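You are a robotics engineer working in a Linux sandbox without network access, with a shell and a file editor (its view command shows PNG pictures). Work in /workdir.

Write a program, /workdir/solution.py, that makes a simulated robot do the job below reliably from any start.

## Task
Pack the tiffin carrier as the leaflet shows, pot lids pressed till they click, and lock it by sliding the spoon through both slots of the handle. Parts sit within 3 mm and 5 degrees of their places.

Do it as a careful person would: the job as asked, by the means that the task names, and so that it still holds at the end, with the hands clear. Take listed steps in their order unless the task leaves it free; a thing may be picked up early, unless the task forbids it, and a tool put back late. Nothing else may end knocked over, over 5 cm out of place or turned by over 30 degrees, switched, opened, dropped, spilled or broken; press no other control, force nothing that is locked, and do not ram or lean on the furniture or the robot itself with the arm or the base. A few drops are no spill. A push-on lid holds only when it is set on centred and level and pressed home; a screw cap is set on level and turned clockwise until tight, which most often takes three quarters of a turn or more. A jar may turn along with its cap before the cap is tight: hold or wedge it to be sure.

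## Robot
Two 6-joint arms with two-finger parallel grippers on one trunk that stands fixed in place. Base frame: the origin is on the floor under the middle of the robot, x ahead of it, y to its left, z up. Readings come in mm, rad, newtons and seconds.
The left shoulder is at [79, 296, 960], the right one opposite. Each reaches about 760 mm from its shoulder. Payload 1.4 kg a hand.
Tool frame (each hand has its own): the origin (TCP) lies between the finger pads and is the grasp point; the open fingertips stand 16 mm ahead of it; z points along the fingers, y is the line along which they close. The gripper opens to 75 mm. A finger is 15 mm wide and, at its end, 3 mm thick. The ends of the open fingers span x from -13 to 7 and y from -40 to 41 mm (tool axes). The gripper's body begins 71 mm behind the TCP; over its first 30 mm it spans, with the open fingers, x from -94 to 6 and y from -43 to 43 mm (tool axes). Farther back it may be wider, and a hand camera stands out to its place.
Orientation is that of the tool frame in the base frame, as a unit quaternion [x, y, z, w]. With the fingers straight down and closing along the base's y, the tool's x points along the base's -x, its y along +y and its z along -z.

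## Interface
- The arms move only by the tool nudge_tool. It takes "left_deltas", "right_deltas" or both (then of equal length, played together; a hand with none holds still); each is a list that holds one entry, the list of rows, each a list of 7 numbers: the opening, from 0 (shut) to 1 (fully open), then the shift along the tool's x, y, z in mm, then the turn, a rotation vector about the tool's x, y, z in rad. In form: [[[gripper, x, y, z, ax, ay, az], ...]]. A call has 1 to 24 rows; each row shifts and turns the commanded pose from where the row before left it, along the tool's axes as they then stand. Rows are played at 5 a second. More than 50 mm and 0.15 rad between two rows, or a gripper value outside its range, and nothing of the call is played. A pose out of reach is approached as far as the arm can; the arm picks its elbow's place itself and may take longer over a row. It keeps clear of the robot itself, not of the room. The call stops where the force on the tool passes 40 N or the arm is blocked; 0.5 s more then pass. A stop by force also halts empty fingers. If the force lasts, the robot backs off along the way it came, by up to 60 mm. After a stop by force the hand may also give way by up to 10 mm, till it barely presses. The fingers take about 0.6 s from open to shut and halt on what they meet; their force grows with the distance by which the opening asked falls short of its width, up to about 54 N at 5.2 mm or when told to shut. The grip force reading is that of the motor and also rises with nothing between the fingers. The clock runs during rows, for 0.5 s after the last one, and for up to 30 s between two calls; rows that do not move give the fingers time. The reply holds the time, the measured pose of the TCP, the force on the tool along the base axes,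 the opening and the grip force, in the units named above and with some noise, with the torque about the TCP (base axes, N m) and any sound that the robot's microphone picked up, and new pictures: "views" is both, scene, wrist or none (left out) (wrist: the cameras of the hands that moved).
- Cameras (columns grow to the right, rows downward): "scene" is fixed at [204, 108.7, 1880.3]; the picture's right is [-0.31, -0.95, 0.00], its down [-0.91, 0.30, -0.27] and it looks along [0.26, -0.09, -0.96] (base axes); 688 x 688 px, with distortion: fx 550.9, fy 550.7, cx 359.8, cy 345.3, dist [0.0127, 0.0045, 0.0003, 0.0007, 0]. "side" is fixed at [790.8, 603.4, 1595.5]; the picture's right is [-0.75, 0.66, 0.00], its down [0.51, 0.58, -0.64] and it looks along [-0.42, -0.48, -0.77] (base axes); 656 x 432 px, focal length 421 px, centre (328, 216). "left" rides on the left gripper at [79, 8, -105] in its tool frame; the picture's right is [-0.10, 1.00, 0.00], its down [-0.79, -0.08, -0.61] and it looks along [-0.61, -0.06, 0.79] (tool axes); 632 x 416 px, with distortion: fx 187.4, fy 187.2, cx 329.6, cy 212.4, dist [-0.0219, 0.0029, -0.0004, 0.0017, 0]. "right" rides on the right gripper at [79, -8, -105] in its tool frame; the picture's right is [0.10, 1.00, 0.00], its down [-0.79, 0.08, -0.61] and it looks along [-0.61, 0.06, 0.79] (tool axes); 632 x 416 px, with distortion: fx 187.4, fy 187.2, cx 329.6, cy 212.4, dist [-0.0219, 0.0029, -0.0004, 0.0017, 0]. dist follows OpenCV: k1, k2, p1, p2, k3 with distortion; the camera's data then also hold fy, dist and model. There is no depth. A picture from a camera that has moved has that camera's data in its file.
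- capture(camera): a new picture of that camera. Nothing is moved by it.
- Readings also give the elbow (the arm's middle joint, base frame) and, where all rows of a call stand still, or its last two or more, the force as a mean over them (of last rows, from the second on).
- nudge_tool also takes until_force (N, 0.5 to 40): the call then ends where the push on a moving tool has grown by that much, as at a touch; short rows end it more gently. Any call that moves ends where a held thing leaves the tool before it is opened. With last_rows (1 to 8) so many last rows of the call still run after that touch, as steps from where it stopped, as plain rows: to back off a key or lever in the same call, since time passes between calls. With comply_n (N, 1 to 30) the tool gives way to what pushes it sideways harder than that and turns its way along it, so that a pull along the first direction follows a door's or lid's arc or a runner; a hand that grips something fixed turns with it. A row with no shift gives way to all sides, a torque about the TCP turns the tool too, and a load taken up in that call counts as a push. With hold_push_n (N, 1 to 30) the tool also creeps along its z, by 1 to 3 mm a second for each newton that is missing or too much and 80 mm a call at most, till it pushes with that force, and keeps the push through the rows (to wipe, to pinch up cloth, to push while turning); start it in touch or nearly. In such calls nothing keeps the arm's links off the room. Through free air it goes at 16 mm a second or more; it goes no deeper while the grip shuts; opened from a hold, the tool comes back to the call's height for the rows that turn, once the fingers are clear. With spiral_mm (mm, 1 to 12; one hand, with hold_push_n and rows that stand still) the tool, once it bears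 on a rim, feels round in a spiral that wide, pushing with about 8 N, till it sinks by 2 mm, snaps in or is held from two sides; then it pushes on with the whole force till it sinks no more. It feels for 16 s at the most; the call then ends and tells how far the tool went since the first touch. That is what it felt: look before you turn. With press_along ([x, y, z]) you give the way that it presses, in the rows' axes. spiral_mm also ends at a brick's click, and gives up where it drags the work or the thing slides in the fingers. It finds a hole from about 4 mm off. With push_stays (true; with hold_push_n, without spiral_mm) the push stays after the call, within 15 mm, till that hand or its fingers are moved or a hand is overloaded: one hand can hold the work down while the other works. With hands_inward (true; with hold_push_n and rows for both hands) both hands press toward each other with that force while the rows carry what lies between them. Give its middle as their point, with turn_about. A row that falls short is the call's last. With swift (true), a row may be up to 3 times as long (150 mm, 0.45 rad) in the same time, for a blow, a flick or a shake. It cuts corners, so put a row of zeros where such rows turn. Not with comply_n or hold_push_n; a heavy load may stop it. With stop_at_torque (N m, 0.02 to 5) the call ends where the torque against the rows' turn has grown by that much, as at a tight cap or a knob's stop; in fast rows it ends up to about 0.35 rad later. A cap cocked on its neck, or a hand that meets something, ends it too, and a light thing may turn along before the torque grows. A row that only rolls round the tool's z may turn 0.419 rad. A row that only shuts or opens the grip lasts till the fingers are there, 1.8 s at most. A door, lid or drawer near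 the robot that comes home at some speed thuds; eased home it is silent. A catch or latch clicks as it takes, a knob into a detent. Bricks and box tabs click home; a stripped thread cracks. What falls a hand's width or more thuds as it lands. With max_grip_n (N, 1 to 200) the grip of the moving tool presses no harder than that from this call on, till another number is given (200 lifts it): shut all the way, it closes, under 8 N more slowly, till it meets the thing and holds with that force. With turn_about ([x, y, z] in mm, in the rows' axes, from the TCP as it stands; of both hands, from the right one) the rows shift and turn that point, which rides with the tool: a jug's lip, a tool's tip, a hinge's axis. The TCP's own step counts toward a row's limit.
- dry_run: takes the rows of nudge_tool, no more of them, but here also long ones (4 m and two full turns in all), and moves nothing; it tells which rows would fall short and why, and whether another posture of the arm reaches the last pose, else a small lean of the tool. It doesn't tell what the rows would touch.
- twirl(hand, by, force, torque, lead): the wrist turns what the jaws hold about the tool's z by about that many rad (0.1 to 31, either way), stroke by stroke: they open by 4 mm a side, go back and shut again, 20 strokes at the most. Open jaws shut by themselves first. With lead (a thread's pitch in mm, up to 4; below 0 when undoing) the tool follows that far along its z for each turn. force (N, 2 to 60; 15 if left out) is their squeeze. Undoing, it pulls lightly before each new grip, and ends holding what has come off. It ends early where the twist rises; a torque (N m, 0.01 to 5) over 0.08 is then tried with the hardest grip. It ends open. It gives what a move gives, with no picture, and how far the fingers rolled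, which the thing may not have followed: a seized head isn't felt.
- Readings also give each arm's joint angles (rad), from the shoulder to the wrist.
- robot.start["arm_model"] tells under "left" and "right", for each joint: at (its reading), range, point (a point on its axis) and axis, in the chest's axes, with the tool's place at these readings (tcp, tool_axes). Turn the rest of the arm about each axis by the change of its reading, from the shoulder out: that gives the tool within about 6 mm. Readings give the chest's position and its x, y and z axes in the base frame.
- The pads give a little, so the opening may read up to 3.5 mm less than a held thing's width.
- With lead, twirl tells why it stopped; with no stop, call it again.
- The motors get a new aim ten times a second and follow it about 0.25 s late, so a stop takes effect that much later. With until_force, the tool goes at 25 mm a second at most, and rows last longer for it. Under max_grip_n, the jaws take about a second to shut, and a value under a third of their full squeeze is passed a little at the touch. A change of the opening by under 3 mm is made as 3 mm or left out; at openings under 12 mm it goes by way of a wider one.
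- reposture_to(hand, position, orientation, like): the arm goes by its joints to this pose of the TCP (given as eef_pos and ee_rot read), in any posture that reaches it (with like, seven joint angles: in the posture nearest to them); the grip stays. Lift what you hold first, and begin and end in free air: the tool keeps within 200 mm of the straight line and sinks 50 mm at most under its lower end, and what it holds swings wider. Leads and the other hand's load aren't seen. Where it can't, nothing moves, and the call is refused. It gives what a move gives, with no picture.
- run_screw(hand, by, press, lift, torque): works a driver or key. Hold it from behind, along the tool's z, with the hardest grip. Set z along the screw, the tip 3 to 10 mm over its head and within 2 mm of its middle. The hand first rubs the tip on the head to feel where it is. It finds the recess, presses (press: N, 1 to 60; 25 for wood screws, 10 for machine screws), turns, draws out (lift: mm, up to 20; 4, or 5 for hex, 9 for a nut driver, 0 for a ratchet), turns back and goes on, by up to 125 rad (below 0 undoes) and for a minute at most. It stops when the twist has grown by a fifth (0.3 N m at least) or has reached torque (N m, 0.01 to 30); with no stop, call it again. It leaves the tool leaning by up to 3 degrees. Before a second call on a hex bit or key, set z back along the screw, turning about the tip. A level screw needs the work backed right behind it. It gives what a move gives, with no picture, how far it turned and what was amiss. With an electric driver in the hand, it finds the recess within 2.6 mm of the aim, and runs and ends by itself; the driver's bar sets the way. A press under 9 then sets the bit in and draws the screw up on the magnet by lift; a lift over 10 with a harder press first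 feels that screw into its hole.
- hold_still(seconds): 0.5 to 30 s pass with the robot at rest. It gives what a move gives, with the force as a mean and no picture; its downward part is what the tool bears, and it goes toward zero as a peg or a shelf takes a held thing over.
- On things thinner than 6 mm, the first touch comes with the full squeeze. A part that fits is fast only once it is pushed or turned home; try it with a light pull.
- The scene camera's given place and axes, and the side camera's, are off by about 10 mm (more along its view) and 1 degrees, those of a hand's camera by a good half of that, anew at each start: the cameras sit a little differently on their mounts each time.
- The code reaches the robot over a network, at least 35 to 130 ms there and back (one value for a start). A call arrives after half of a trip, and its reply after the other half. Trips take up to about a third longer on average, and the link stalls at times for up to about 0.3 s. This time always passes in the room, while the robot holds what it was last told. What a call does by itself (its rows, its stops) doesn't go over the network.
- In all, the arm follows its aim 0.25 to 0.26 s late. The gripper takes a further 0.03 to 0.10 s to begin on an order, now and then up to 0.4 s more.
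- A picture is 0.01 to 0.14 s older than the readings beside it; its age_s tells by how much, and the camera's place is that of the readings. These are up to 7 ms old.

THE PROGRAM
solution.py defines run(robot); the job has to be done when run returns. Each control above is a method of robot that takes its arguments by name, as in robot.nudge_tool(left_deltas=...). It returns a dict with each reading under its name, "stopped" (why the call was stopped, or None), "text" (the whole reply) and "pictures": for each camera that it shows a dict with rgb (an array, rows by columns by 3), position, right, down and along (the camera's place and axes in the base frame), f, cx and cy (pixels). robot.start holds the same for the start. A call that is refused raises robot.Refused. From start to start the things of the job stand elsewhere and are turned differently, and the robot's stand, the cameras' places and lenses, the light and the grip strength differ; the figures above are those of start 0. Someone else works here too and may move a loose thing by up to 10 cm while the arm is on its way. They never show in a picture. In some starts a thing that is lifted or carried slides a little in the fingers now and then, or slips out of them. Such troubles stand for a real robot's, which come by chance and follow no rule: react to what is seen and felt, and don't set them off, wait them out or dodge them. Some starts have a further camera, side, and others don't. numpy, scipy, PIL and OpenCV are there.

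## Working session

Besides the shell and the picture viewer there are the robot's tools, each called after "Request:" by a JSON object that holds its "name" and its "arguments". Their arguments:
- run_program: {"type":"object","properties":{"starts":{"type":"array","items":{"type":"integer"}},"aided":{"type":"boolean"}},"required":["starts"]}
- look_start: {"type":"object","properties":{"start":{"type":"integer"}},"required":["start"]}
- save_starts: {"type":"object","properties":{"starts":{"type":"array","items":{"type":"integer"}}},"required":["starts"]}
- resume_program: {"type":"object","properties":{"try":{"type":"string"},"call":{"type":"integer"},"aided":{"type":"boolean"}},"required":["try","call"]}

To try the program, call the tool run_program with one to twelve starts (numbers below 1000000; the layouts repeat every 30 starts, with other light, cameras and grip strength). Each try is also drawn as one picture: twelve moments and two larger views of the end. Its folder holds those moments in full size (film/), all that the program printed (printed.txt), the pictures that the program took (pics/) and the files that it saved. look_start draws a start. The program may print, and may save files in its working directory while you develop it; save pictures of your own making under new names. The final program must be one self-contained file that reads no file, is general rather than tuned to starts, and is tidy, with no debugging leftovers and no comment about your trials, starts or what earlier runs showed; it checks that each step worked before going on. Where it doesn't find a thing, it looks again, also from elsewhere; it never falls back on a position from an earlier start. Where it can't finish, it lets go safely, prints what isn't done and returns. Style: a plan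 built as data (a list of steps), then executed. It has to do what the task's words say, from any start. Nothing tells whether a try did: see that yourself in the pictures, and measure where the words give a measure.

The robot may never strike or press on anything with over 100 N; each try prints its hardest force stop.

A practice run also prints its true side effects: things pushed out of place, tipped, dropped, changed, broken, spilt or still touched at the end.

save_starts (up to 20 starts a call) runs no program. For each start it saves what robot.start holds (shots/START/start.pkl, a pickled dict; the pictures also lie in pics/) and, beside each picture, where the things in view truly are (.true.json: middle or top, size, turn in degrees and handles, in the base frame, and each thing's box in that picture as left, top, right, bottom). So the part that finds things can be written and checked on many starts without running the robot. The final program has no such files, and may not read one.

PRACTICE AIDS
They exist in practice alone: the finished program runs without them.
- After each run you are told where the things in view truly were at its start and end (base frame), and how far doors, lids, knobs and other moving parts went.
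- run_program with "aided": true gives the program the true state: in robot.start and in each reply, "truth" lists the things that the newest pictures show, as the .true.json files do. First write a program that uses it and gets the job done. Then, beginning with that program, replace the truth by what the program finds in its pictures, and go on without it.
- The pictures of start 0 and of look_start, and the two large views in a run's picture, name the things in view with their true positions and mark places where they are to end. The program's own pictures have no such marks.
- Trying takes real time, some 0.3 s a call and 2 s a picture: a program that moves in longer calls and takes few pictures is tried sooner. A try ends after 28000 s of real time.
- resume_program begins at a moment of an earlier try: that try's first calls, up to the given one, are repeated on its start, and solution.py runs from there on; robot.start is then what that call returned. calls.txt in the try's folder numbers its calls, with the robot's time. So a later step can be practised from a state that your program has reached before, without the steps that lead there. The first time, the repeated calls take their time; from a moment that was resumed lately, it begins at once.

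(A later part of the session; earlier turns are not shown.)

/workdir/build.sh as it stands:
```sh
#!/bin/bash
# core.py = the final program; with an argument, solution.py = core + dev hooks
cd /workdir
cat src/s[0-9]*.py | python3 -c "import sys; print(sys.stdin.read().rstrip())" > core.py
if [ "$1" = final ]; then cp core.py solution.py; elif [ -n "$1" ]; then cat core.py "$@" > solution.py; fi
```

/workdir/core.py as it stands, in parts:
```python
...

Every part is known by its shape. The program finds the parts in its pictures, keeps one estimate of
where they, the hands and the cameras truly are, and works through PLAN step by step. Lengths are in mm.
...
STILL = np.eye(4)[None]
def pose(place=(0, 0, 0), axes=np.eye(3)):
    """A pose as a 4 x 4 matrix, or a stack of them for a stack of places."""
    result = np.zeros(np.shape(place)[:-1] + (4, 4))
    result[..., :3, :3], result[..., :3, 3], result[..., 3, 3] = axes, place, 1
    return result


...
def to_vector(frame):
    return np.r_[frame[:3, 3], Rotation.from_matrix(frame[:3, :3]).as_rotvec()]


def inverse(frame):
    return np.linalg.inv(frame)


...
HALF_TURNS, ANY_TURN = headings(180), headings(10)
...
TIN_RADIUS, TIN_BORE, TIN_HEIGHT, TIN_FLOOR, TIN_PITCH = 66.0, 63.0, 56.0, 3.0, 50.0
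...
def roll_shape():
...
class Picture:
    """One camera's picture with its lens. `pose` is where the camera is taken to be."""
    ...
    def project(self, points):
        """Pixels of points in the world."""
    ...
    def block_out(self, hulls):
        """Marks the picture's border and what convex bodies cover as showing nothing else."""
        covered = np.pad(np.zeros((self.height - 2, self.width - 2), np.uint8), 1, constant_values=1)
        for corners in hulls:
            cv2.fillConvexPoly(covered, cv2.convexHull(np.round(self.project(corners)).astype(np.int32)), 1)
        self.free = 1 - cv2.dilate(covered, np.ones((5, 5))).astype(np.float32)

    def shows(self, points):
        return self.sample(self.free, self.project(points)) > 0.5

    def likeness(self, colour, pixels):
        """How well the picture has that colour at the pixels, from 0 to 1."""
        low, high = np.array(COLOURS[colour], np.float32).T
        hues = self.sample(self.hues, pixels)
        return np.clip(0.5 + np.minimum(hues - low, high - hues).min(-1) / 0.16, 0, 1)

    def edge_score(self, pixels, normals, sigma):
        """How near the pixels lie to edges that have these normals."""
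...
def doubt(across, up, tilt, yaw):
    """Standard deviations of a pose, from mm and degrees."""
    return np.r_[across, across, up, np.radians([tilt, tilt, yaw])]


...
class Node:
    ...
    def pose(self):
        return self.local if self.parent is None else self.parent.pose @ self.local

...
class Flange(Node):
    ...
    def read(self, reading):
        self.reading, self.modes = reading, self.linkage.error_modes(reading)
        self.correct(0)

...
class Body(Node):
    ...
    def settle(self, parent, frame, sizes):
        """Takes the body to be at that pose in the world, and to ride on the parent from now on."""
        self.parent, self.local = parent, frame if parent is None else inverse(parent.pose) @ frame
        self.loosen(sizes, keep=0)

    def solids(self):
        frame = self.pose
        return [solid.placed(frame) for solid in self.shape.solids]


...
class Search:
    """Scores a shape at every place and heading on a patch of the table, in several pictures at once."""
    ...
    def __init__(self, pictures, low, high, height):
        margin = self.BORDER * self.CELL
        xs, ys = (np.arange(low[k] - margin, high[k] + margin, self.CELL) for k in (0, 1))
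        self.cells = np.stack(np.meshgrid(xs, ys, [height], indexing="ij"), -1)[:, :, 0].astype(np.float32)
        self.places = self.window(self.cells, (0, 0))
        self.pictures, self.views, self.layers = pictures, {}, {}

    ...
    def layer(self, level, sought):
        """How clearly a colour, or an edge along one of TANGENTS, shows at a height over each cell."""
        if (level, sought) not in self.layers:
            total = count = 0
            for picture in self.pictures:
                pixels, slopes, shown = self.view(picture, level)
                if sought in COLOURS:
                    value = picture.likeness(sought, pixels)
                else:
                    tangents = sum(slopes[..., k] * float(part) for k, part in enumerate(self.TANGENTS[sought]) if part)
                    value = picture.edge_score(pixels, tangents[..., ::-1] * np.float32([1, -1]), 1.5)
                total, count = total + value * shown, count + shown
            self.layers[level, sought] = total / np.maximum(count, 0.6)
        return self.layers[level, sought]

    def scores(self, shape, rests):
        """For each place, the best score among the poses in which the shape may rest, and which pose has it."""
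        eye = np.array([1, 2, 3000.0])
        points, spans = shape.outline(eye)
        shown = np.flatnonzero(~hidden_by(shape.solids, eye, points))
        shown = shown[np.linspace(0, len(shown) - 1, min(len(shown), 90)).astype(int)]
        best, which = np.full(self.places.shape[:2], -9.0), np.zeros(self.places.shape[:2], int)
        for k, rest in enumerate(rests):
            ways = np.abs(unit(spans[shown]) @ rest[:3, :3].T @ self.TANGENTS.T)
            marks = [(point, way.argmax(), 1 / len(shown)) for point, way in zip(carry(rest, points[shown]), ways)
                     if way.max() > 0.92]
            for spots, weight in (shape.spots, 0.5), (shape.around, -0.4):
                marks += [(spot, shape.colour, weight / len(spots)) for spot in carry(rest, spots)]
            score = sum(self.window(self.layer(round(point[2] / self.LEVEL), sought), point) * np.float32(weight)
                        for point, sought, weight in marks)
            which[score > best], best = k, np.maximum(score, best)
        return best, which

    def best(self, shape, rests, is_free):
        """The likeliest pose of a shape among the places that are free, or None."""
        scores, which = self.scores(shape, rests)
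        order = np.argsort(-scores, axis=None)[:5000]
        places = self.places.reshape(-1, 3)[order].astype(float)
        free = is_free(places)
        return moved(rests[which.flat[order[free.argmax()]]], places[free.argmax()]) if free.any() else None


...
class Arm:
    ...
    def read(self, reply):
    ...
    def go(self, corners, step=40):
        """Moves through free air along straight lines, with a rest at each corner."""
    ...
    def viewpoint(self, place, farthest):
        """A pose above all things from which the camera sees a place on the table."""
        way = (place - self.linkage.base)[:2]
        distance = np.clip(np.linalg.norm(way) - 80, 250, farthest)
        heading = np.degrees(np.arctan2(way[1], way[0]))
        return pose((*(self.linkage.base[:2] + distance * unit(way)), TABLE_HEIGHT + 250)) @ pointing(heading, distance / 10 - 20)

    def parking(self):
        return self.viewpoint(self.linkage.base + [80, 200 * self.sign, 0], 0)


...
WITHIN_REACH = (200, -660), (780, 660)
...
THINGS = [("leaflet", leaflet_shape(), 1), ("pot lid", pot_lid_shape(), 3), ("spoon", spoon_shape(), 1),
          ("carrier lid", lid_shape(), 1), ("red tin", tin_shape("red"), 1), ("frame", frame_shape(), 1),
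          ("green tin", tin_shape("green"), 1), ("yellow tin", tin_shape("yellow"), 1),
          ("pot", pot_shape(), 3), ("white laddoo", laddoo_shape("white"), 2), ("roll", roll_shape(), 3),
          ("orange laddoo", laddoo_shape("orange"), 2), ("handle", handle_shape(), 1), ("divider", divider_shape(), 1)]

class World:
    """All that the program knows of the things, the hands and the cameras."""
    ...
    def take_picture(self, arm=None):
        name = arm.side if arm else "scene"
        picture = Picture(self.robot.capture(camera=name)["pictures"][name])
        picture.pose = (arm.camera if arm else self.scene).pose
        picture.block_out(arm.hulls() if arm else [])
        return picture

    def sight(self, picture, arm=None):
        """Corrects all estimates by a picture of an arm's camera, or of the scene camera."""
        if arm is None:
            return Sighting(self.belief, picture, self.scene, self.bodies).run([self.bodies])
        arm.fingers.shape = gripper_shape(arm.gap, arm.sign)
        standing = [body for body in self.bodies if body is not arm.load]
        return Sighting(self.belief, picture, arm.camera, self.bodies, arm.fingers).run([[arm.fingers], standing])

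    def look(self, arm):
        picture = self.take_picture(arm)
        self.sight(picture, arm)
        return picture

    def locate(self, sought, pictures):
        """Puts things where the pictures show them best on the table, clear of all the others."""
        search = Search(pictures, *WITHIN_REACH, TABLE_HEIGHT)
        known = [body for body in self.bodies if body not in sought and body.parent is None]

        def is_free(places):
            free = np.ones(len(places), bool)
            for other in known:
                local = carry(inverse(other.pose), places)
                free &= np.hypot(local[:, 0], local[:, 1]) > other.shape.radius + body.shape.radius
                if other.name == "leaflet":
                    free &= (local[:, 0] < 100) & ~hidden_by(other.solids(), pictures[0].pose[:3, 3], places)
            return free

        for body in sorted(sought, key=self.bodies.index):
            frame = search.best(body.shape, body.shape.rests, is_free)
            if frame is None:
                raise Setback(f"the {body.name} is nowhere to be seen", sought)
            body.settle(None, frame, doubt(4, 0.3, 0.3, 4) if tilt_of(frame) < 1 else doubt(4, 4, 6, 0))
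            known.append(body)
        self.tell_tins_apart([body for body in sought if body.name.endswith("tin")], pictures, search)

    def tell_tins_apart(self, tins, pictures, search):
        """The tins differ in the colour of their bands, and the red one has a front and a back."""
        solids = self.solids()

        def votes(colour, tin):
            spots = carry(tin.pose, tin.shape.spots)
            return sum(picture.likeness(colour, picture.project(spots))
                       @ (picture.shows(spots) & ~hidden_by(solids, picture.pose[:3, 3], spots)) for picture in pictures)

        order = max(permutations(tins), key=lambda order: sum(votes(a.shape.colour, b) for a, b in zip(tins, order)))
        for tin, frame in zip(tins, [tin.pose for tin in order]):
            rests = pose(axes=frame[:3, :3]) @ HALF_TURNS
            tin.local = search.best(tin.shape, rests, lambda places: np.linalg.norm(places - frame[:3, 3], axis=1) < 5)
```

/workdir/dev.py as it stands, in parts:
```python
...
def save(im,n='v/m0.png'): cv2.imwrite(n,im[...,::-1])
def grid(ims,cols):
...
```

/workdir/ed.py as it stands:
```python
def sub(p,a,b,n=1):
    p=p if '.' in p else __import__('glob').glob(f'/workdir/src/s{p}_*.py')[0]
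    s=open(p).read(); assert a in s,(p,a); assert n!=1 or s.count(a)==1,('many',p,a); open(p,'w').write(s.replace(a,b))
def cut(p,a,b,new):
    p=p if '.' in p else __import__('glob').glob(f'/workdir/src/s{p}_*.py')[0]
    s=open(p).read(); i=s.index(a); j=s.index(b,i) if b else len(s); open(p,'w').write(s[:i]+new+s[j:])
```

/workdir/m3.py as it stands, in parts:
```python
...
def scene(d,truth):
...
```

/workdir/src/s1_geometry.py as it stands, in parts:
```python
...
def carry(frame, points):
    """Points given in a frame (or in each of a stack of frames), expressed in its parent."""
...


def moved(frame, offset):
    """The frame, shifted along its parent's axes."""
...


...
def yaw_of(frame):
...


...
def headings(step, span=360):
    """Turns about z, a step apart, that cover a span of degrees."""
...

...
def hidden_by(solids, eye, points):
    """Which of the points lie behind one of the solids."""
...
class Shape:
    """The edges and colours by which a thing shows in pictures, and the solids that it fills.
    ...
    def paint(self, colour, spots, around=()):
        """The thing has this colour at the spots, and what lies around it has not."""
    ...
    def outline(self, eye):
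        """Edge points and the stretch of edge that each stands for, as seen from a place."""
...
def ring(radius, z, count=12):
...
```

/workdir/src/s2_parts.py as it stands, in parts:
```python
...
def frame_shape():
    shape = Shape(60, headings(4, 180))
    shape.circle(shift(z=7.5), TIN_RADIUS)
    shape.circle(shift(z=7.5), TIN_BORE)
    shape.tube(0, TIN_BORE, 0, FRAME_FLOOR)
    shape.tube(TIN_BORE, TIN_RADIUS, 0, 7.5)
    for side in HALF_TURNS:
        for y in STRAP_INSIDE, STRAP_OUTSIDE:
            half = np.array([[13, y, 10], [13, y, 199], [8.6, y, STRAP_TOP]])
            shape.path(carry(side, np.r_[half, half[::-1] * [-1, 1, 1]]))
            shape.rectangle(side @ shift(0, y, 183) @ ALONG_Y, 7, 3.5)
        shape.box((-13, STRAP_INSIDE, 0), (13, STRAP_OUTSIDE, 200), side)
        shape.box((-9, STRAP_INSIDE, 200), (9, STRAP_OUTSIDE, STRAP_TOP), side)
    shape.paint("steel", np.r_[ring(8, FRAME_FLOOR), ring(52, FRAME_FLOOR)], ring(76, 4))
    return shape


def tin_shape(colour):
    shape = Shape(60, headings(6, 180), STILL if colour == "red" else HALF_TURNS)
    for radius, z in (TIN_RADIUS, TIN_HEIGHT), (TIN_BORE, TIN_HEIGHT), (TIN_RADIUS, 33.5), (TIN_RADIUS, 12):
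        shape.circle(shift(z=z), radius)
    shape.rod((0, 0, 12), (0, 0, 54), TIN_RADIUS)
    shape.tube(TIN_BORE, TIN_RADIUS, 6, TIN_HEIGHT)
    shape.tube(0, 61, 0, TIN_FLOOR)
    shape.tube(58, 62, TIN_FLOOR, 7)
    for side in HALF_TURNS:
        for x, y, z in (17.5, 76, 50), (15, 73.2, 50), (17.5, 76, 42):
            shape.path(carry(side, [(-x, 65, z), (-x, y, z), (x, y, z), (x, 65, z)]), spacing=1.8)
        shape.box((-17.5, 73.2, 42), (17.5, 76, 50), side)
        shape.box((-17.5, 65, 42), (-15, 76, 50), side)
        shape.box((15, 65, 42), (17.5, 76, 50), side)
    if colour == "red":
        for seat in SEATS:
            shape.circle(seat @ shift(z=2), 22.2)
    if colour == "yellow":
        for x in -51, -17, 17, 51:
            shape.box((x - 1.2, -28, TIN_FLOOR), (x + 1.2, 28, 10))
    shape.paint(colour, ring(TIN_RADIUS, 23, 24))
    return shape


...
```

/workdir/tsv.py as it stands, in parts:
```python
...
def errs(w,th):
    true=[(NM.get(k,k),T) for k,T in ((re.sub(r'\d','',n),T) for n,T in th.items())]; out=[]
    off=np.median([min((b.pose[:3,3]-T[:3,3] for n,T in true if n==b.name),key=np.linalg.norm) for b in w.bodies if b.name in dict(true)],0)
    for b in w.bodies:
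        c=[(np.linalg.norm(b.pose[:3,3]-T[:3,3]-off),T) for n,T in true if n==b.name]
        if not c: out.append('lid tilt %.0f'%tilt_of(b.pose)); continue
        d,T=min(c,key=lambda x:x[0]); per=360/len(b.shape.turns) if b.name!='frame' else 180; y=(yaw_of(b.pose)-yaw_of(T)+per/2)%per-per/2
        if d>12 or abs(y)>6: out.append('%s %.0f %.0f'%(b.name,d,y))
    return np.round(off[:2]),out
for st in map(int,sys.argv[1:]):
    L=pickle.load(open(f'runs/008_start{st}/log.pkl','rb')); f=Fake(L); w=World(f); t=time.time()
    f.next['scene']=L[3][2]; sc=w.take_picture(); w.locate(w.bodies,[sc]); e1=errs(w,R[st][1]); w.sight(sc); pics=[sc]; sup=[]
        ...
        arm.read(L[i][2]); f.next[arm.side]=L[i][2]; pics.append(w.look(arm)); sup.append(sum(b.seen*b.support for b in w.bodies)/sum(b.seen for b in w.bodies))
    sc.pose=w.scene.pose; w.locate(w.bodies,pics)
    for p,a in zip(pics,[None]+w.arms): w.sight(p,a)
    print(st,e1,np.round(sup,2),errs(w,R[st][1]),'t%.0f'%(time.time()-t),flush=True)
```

```bash
cd /workdir && export OMP_NUM_THREADS=1; python3 - <<'EOF'
from ed import *
sub('2','    shape.paint(colour, ring(TIN_RADIUS, 23, 24))\n','    shape.paint("steel", ring(64.5, TIN_HEIGHT), ring(73, TIN_HEIGHT))\n')
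sub('2','SEATS =','TIN_BAND = ring(TIN_RADIUS, 23, 24)\nSEATS =')
sub('7','spots = carry(tin.pose, tin.shape.spots)','spots = carry(tin.pose, TIN_BAND)')
sub('7','votes(a.shape.colour, b)','votes(a.name.split()[0], b)')
sub('7','''("frame", frame_shape(), 1),
          ("green tin", tin_shape("green"), 1), ("yellow tin", tin_shape("yellow"), 1),
''','''("green tin", tin_shape("green"), 1),
          ("yellow tin", tin_shape("yellow"), 1), ("frame", frame_shape(), 1),
''')
EOF
./build.sh; python3 tsv.py 0 1 3 4 5 8 > v/f1.txt 2>&1 & python3 tsv.py 13 16 18 22 25 29 > v/f2.txt 2>&1; wait; cat v/f1.txt v/f2.txt
```

```text
0 (array([-8.,  8.]), ['lid tilt 21', 'frame 3 10']) [0.41 0.37] (array([-8.,  8.]), ['lid tilt 21']) t22
1 (array([-17.,  15.]), ['carrier lid 21 -0']) [0.33 0.41] (array([-16.,  16.]), []) t19
3 (array([25.,  9.]), ['lid tilt 21']) [0.34 0.39] (array([25.,  8.]), ['lid tilt 21', 'green tin 8 -25']) t19
4 (array([ 9., 13.]), ['leaflet 16 0', 'red tin 7 -6']) [0.46 0.41] (array([10., 14.]), ['green tin 6 -78']) t19
5 (array([-5., 14.]), ['roll 231 -10']) [0.47 0.51] (array([-5., 15.]), []) t20
8 (array([ 3., -4.]), []) [0.45 0.38] (array([ 3., -4.]), []) t21
13 (array([1., 8.]), ['lid tilt 21']) [0.42 0.42] (array([-0.,  7.]), ['lid tilt 22']) t22
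16 (array([-11.,  -1.]), ['red tin 5 -6', 'frame 1 -18']) [0.36 0.48] (array([-11.,  -0.]), []) t20
18 (array([-9., -8.]), ['lid tilt 21']) [0.4  0.49] (array([-10.,  -8.]), ['lid tilt 21']) t19
22 (array([-10., -16.]), []) [0.42 0.41] (array([-11., -17.]), []) t20
25 (array([21., -7.]), ['leaflet 21 2', 'carrier lid 14 0', 'red tin 17 -0', 'green tin 268 0', 'yellow tin 210 30', 'frame 495 -61']) [0.38 0.46] (array([20., -5.]), ['red tin 14 1', 'green tin 14 1', 'roll 309 40']) t19
29 (array([19., -3.]), ['carrier lid 21 -0', 'red tin 13 0', 'frame 16 10']) [0.29 0.44] (array([20., -2.]), []) t19
```

```bash
cd /workdir && export OMP_NUM_THREADS=1; cat > t.py <<'EOF'
from core import *
import pickle
from dev import grid,save
class Fake:
    def __init__(s,L): s.start=L[0][2]; s.next={}
    def capture(s,camera): return s.next[camera]
ims=[]
for st in 25,5:
    L=pickle.load(open(f'runs/008_start{st}/log.pkl','rb')); f=Fake(L); w=World(f)
    f.next['scene']=L[3][2]; sc=w.take_picture(); w.locate(w.bodies,[sc]); im=np.array(L[3][2]['pictures']['scene']['rgb'])[...,:3].copy()
    for b in w.bodies:
        u=sc.project(b.pose[:3,3][None])[0].astype(int); cv2.putText(im,b.name[:6],tuple(map(int,u)),0,.4,(0,255,255))
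    ims.append(im)
save(grid(ims,2))
EOF
python3 t.py
```

```text
(no output)
```

View /workdir/v/m0.png

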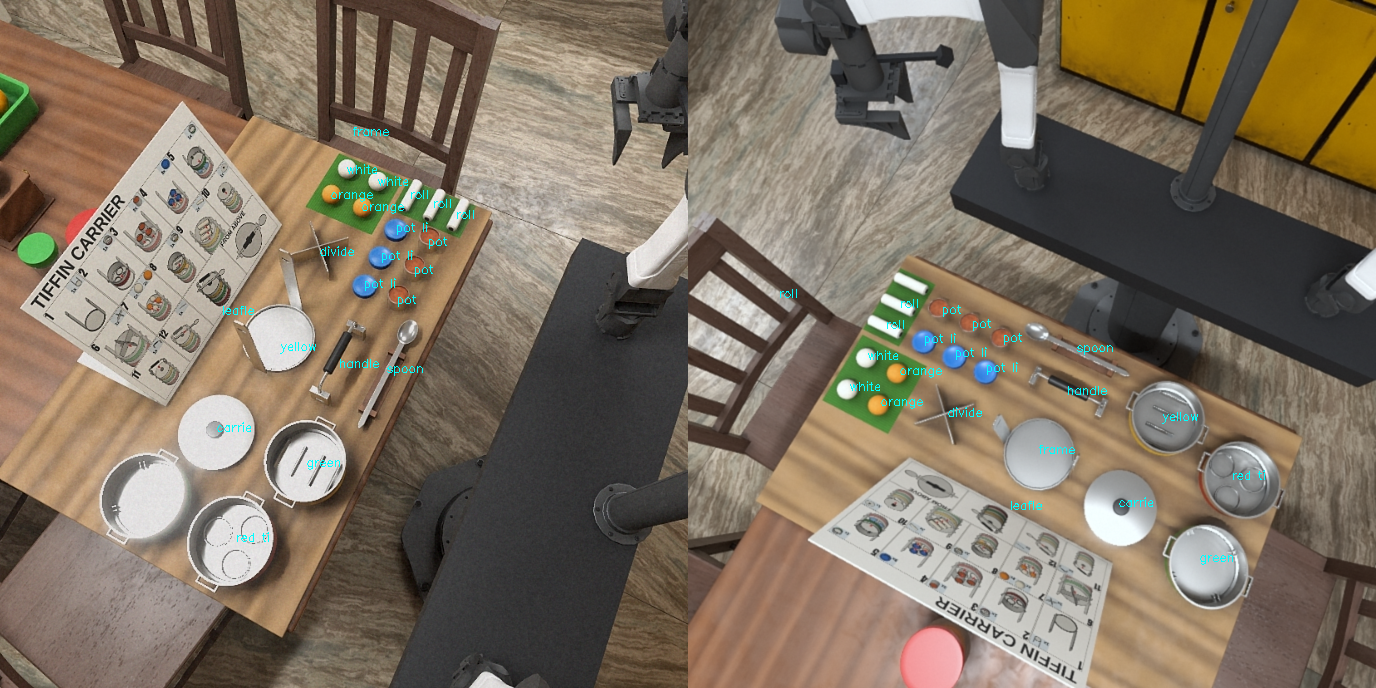

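```bash
cd /workdir && export OMP_NUM_THREADS=1; cat > t.py <<'EOF'
from core import *
import pickle,copy
R=pickle.load(open('reg.pkl','rb'))
for st in 5,25,3:
    L=pickle.load(open(f'runs/008_start{st}/log.pkl','rb')); out,th=R[st]
    pic=Picture(L[3][2]['pictures']['scene']); pic.block_out([]); print('cam err',np.round(to_vector(inverse(pic.pose)@out[0][1])*[1,1,1,57,57,57],1)); pic.pose=out[0][1]
    S=Search([pic],*WITHIN_REACH,759); sh=roll_shape(); sc,wh=S.scores(sh,sh.rests); s2=copy.copy(sh); s2.spots=s2.around=np.zeros((0,3)); se,_=S.scores(s2,sh.rests)
    d=np.min([np.linalg.norm((S.places-th[f'roll{k}'][:3,3])[...,:2],axis=-1) for k in range(3)],0)
    for k in range(3):
        m=np.linalg.norm((S.places-th[f'roll{k}'][:3,3])[...,:2],axis=-1)<6; print(st,k,'%.2f %.2f'%(sc[m].max(),se[m].max()),end=' | ')
    print('n above',(sc>sc[d<6].max()*.8).sum())
    bad=np.where(d>25,sc,-9)
    for _ in range(5):
        i=np.unravel_index(bad.argmax(),bad.shape); print('   false',S.places[i][:2]-th['handle'][:2,3].round(),'%.2f %.2f'%(sc[i],se[i])); bad[np.linalg.norm(S.places-S.places[i],axis=-1)<60]=-9
EOF
python3 t.py
```

```text
cam err [ 4.5 -4.2 -0.6 -0.  -1.1 -0.6]
5 0 0.92 0.48 | 5 1 1.01 0.56 | 5 2 1.03 0.53 | n above 20
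   false [  81. -607.] 0.82 0.43
   false [ -15. -415.] 0.70 0.31
   false [ 249. -190.] 0.66 0.28
   false [-54. 368.] 0.60 0.25
   false [249.  32.] 0.60 0.21
cam err [ 0.9  0.3 11.6 -0.5  0.5  1.2]
25 0 0.83 0.43 | 25 1 0.99 0.49 | 25 2 0.94 0.44 | n above 27
   false [ 160. -109.] 0.86 0.49
   false [  37. -610.] 0.65 0.23
   false [268. 197.] 0.64 0.34
   false [ 301. -586.] 0.61 0.27
   false [ 274. -109.] 0.61 0.31
cam err [-11.9   6.6 -16.2  -0.6   0.1   0.8]
3 0 1.03 0.53 | 3 1 0.98 0.48 | 3 2 0.94 0.45 | n above 23
   false [175. 109.] 0.80 0.50
   false [-53. 253.] 0.64 0.25
   false [ -8. 418.] 0.64 0.32
   false [ -56. -494.] 0.63 0.34
   false [-20. 331.] 0.63 0.20
```

```bash
cd /workdir && export OMP_NUM_THREADS=1; python3 - <<'EOF'
from ed import *
sub('6','total / np.maximum(count, 0.6)','total / (count + 1)')
sub('6','''        scores, which = self.scores(shape, rests)
''','''        if shape not in self.found:
            self.found[shape] = self.scores(shape)
        scores, which = self.found[shape]
''')
sub('6','self.pictures, self.views, self.layers = pictures, {}, {}','self.pictures, self.views, self.layers, self.found = pictures, {}, {}, {}')
sub('6','def scores(self, shape, rests):','def scores(self, shape):'); sub('6','enumerate(rests)','enumerate(shape.rests)')
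sub('6','def best(self, shape, rests, is_free):','def best(self, shape, is_free):'); sub('6','moved(rests[which','moved(shape.rests[which')
sub('7','search.best(body.shape, body.shape.rests, is_free)','search.best(body.shape, is_free)')
cut('7','        self.tell_tins_apart([body',None,'''
    def tell_tins_apart(self, tins, pictures):
        """The tins differ in the colour of their bands."""
        solids = self.solids()

        def votes(colour, tin):
            spots = carry(tin.pose, TIN_BAND)
            return sum(picture.likeness(colour, picture.project(spots))
                       @ (picture.shows(spots) & ~hidden_by(solids, picture.pose[:3, 3], spots)) for picture in pictures)

        order = max(permutations(tins), key=lambda order: sum(votes(a.name.split()[0], b) for a, b in zip(tins, order)))
        for tin, frame in zip(tins, [tin.pose for tin in order]):
            tin.local = frame

    def find_heading(self, body, pictures):
        """Turns a nearly round body to where its lugs, rings or straps show best."""
        def fit(frame, picture):
            eye = carry(inverse(frame), picture.pose[:3, 3])
            points, spans = body.shape.outline(eye)
            shown = picture.shows(carry(frame, points)) & ~hidden_by(body.shape.solids, eye, points)
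            pixels, ahead = (picture.project(carry(frame, p[shown])) for p in (points, points + spans))
            tangents = ahead - pixels
            return picture.edge_score(pixels, tangents[:, ::-1] * [1, -1], 1) @ np.minimum(np.linalg.norm(tangents, axis=1), 4)

        turns = headings(3, 360 / len(body.shape.turns))
        best = max(turns, key=lambda way: sum(fit(body.pose @ way, picture) for picture in pictures))
        if abs(yaw_of(best)) > 4:
            body.settle(body.parent, body.pose @ best, doubt(2, 0.3, 0.3, 2))
        return abs(yaw_of(best))

    def register(self, sought, pictures):
        """Finds things anew in the scene's picture and in the newest picture of each hand."""
        def sight_all():
            for picture, arm in zip(pictures, [None] + self.arms):
                self.sight(picture, arm)

        pictures[0].pose = self.scene.pose
        self.locate(sought, pictures)
        sight_all()
        self.tell_tins_apart([body for body in sought if body.name.endswith("tin")], pictures)
        for body in sought:
            if body.shape.radius == 60:
                self.find_heading(body, pictures)
        sight_all()


''')
sub('2','shape = Shape(60, headings(4, 180))','shape = Shape(60, headings(4, 180), HALF_TURNS)')
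sub('2','Shape(60, headings(6, 180), STILL if','Shape(60, headings(6, 180), STILL if')
sub('tsv.py','''    sc.pose=w.scene.pose; w.locate(w.bodies,pics)
    for p,a in zip(pics,[None]+w.arms): w.sight(p,a)
''','''    w.register(w.bodies,pics)
''')
sub('tsv.py','if d>12 or','if d>18 or')
EOF
./build.sh; python3 tsv.py 0 1 3 4 5 8 > v/f1.txt 2>&1 & python3 tsv.py 13 16 18 22 25 29 > v/f2.txt 2>&1; wait; cat v/f1.txt v/f2.txt
```

```text
0 (array([-8.,  8.]), ['lid tilt 21', 'green tin 267 -0', 'yellow tin 255 -0', 'frame 3 10']) [0.41 0.37] (array([-9.,  8.]), ['lid tilt 21']) t23
1 (array([-17.,  15.]), ['carrier lid 21 -0', 'green tin 253 0', 'yellow tin 269 0']) [0.33 0.41] (array([-16.,  16.]), []) t23
3 (array([26.,  9.]), ['lid tilt 21', 'green tin 267 0', 'yellow tin 254 -0']) [0.34 0.4 ] (array([25.,  8.]), ['lid tilt 21']) t22
4 (array([10., 13.]), ['red tin 8 -6', 'green tin 261 -0', 'yellow tin 262 -0']) [0.46 0.41] (array([10., 14.]), []) t22
5 (array([-5., 14.]), ['green tin 256 -0', 'yellow tin 263 0', 'roll 231 -10']) [0.47 0.5 ] (array([-5., 15.]), []) t22
8 (array([ 4., -4.]), ['green tin 265 0', 'yellow tin 252 0']) [0.45 0.38] (array([ 3., -4.]), []) t24
13 (array([1., 9.]), ['lid tilt 21', 'green tin 266 0', 'yellow tin 253 -0']) [0.42 0.42] (array([-0.,  7.]), ['lid tilt 22']) t22
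16 (array([-11.,  -1.]), ['red tin 5 -6', 'frame 1 -18']) [0.36 0.48] (array([-11.,  -0.]), []) t23
18 (array([-9., -8.]), ['lid tilt 21', 'red tin 160 -0', 'green tin 262 -0', 'yellow tin 167 0']) [0.41 0.49] (array([-10.,  -7.]), ['lid tilt 21']) t21
22 (array([-10., -16.]), ['red tin 159 -0', 'green tin 158 0']) [0.42 0.39] (array([-10., -17.]), []) t24
25 (array([20., -6.]), ['leaflet 20 2', 'red tin 164 -0', 'green tin 174 0', 'yellow tin 211 30', 'frame 501 -73', 'roll 310 40']) [0.37 0.42] (array([-209.,   -3.]), ['leaflet 608 10', 'pot lid 41 -0', 'pot lid 157 0', 'pot lid 84 0', 'spoon 270 78', 'carrier lid 385 -1', 'red tin 331 51', 'green tin 554 78', 'yellow tin 51 -81', 'frame 434 -33', 'pot 77 -0', 'pot 124 0', 'pot 27 -0', 'white laddoo 528 0', 'white laddoo 107 0', 'roll 181 1', 'roll 161 1', 'roll 201 -0', 'orange laddoo 20 0', 'handle 272 -0', 'divider 198 -44']) t23
29 (array([19., -3.]), ['carrier lid 21 -0', 'green tin 253 -0', 'yellow tin 271 -0', 'frame 16 10']) [0.29 0.44] (array([19., -2.]), []) t23
```

```bash
cd /workdir && export OMP_NUM_THREADS=1; python3 - <<'EOF'
from ed import *
cut('7','    def register(self',None,'''    def survey(self, sought):
        """Finds things in the scene camera's picture, and has both hands' cameras bear that out."""
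        def sight_all():
            for picture, arm in zip(pictures, [None] + self.arms):
                self.sight(picture, arm)

        for arm in self.arms:
            arm.go([arm.parking()])
        pictures, doubtful = [self.take_picture()], sought
        self.locate(sought, pictures)
        self.sight(pictures[0])
        for arm in self.arms:
            places = np.array([body.pose[:3, 3] for body in self.bodies])
            own = places[arm.sign * (places[:, 1] - self["leaflet"].pose[1, 3]) > -50]
            arm.go([arm.viewpoint(own.mean(0) if len(own) else places.mean(0), 300)])
            pictures.append(self.look(arm))
            doubtful = [body for body in doubtful if not body.shows_well()]
        if doubtful:
            pictures[0].pose = self.scene.pose
            self.locate(doubtful, pictures)
            sight_all()
        self.tell_tins_apart([body for body in sought if body.name.endswith("tin")], pictures)
        for body in sought:
            if body.name.endswith(("tin", "frame")):
                self.find_heading(body, pictures)
        sight_all()


''')
sub('5','''    def solids(self):
        frame = self.pose''','''    def shows_well(self):
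        return self.seen > 40 and self.support > 0.28 and (self.colour is None or self.colour > 0.35)

    def solids(self):
        frame = self.pose''')
cut('tsv.py','    f.next[',None,'''    f.next={'scene':L[3][2],'left':L[4][2],'right':L[7][2]}
    for arm in w.arms: arm.go=lambda c,arm=arm: arm.read(f.next[arm.side])
    loc=w.locate; w.locate=lambda s,p:(len(p)>1 and print('  again',[b.name for b in s]),loc(s,p))
    w.survey(w.bodies); print(st,errs(w,R[st][1]),'t%.0f'%(time.time()-t),flush=True); pickle.dump((w.belief,w.bodies,w.scene,[(a.flange,a.hand,a.camera,a.fingers) for a in w.arms]),open(f'v/w{st}.pkl','wb'))
''')
EOF
./build.sh; python3 tsv.py 0 1 3 4 5 8 > v/f1.txt 2>&1 & python3 tsv.py 13 16 18 22 25 29 > v/f2.txt 2>&1; wait; cat v/f1.txt v/f2.txt
```

```text
  again ['frame']
0 (array([-9.,  7.]), ['lid tilt 21']) t16
  again ['carrier lid', 'frame']
1 (array([-17.,  16.]), []) t18
  again ['divider']
3 (array([25.,  8.]), ['lid tilt 21']) t10
4 (array([10., 14.]), []) t9
  again ['roll']
5 (array([-5., 15.]), []) t11
8 (array([ 3., -4.]), []) t10
  again ['orange laddoo']
13 (array([-0.,  8.]), ['lid tilt 22']) t12
16 (array([-11.,  -0.]), []) t10
18 (array([-9., -8.]), ['lid tilt 22']) t10
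22 (array([-11., -16.]), []) t9
  again ['yellow tin', 'frame', 'roll']
25 (array([21., -5.]), ['roll 309 40']) t15
  again ['carrier lid', 'frame']
29 (array([19., -2.]), []) t18
```

```bash
cd /workdir && export OMP_NUM_THREADS=1; python3 - <<'EOF'
from ed import *
cut('7','''            free = np.ones(len(places), bool)
            for other in known:''','        for body in sorted(sought','''            solids, raised = [solid for other in known for solid in other.solids()], places + 10 * Z
            free = np.any([p.shows(raised) & ~hidden_by(solids, p.pose[:3, 3], raised) for p in pictures], axis=0)
            for other in known:
                local = carry(inverse(other.pose), places)
                free &= np.hypot(local[:, 0], local[:, 1]) > other.shape.radius + body.shape.radius
                free &= (local[:, 0] < 100) | (other.name != "leaflet")
            return free

''')
EOF
./build.sh; python3 tsv.py 0 1 3 4 5 8 > v/f1.txt 2>&1 & python3 tsv.py 13 16 18 22 25 29 > v/f2.txt 2>&1; wait; cat v/f1.txt v/f2.txt | grep -v again | tr '\n' ';'
```

```text
0 (array([-9.,  7.]), ['lid tilt 21']) t15;1 (array([-17.,  16.]), []) t16;3 (array([25.,  8.]), ['lid tilt 21']) t11;4 (array([10., 14.]), []) t9;5 (array([-5., 15.]), []) t11;8 (array([ 3., -4.]), []) t10;13 (array([-0.,  8.]), ['lid tilt 22']) t12;16 (array([-11.,  -0.]), []) t9;18 (array([-9., -8.]), ['lid tilt 22']) t9;22 (array([-11., -16.]), []) t9;25 (array([20., -5.]), ['roll 391 0']) t16;29 (array([19., -2.]), []) t17;
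```

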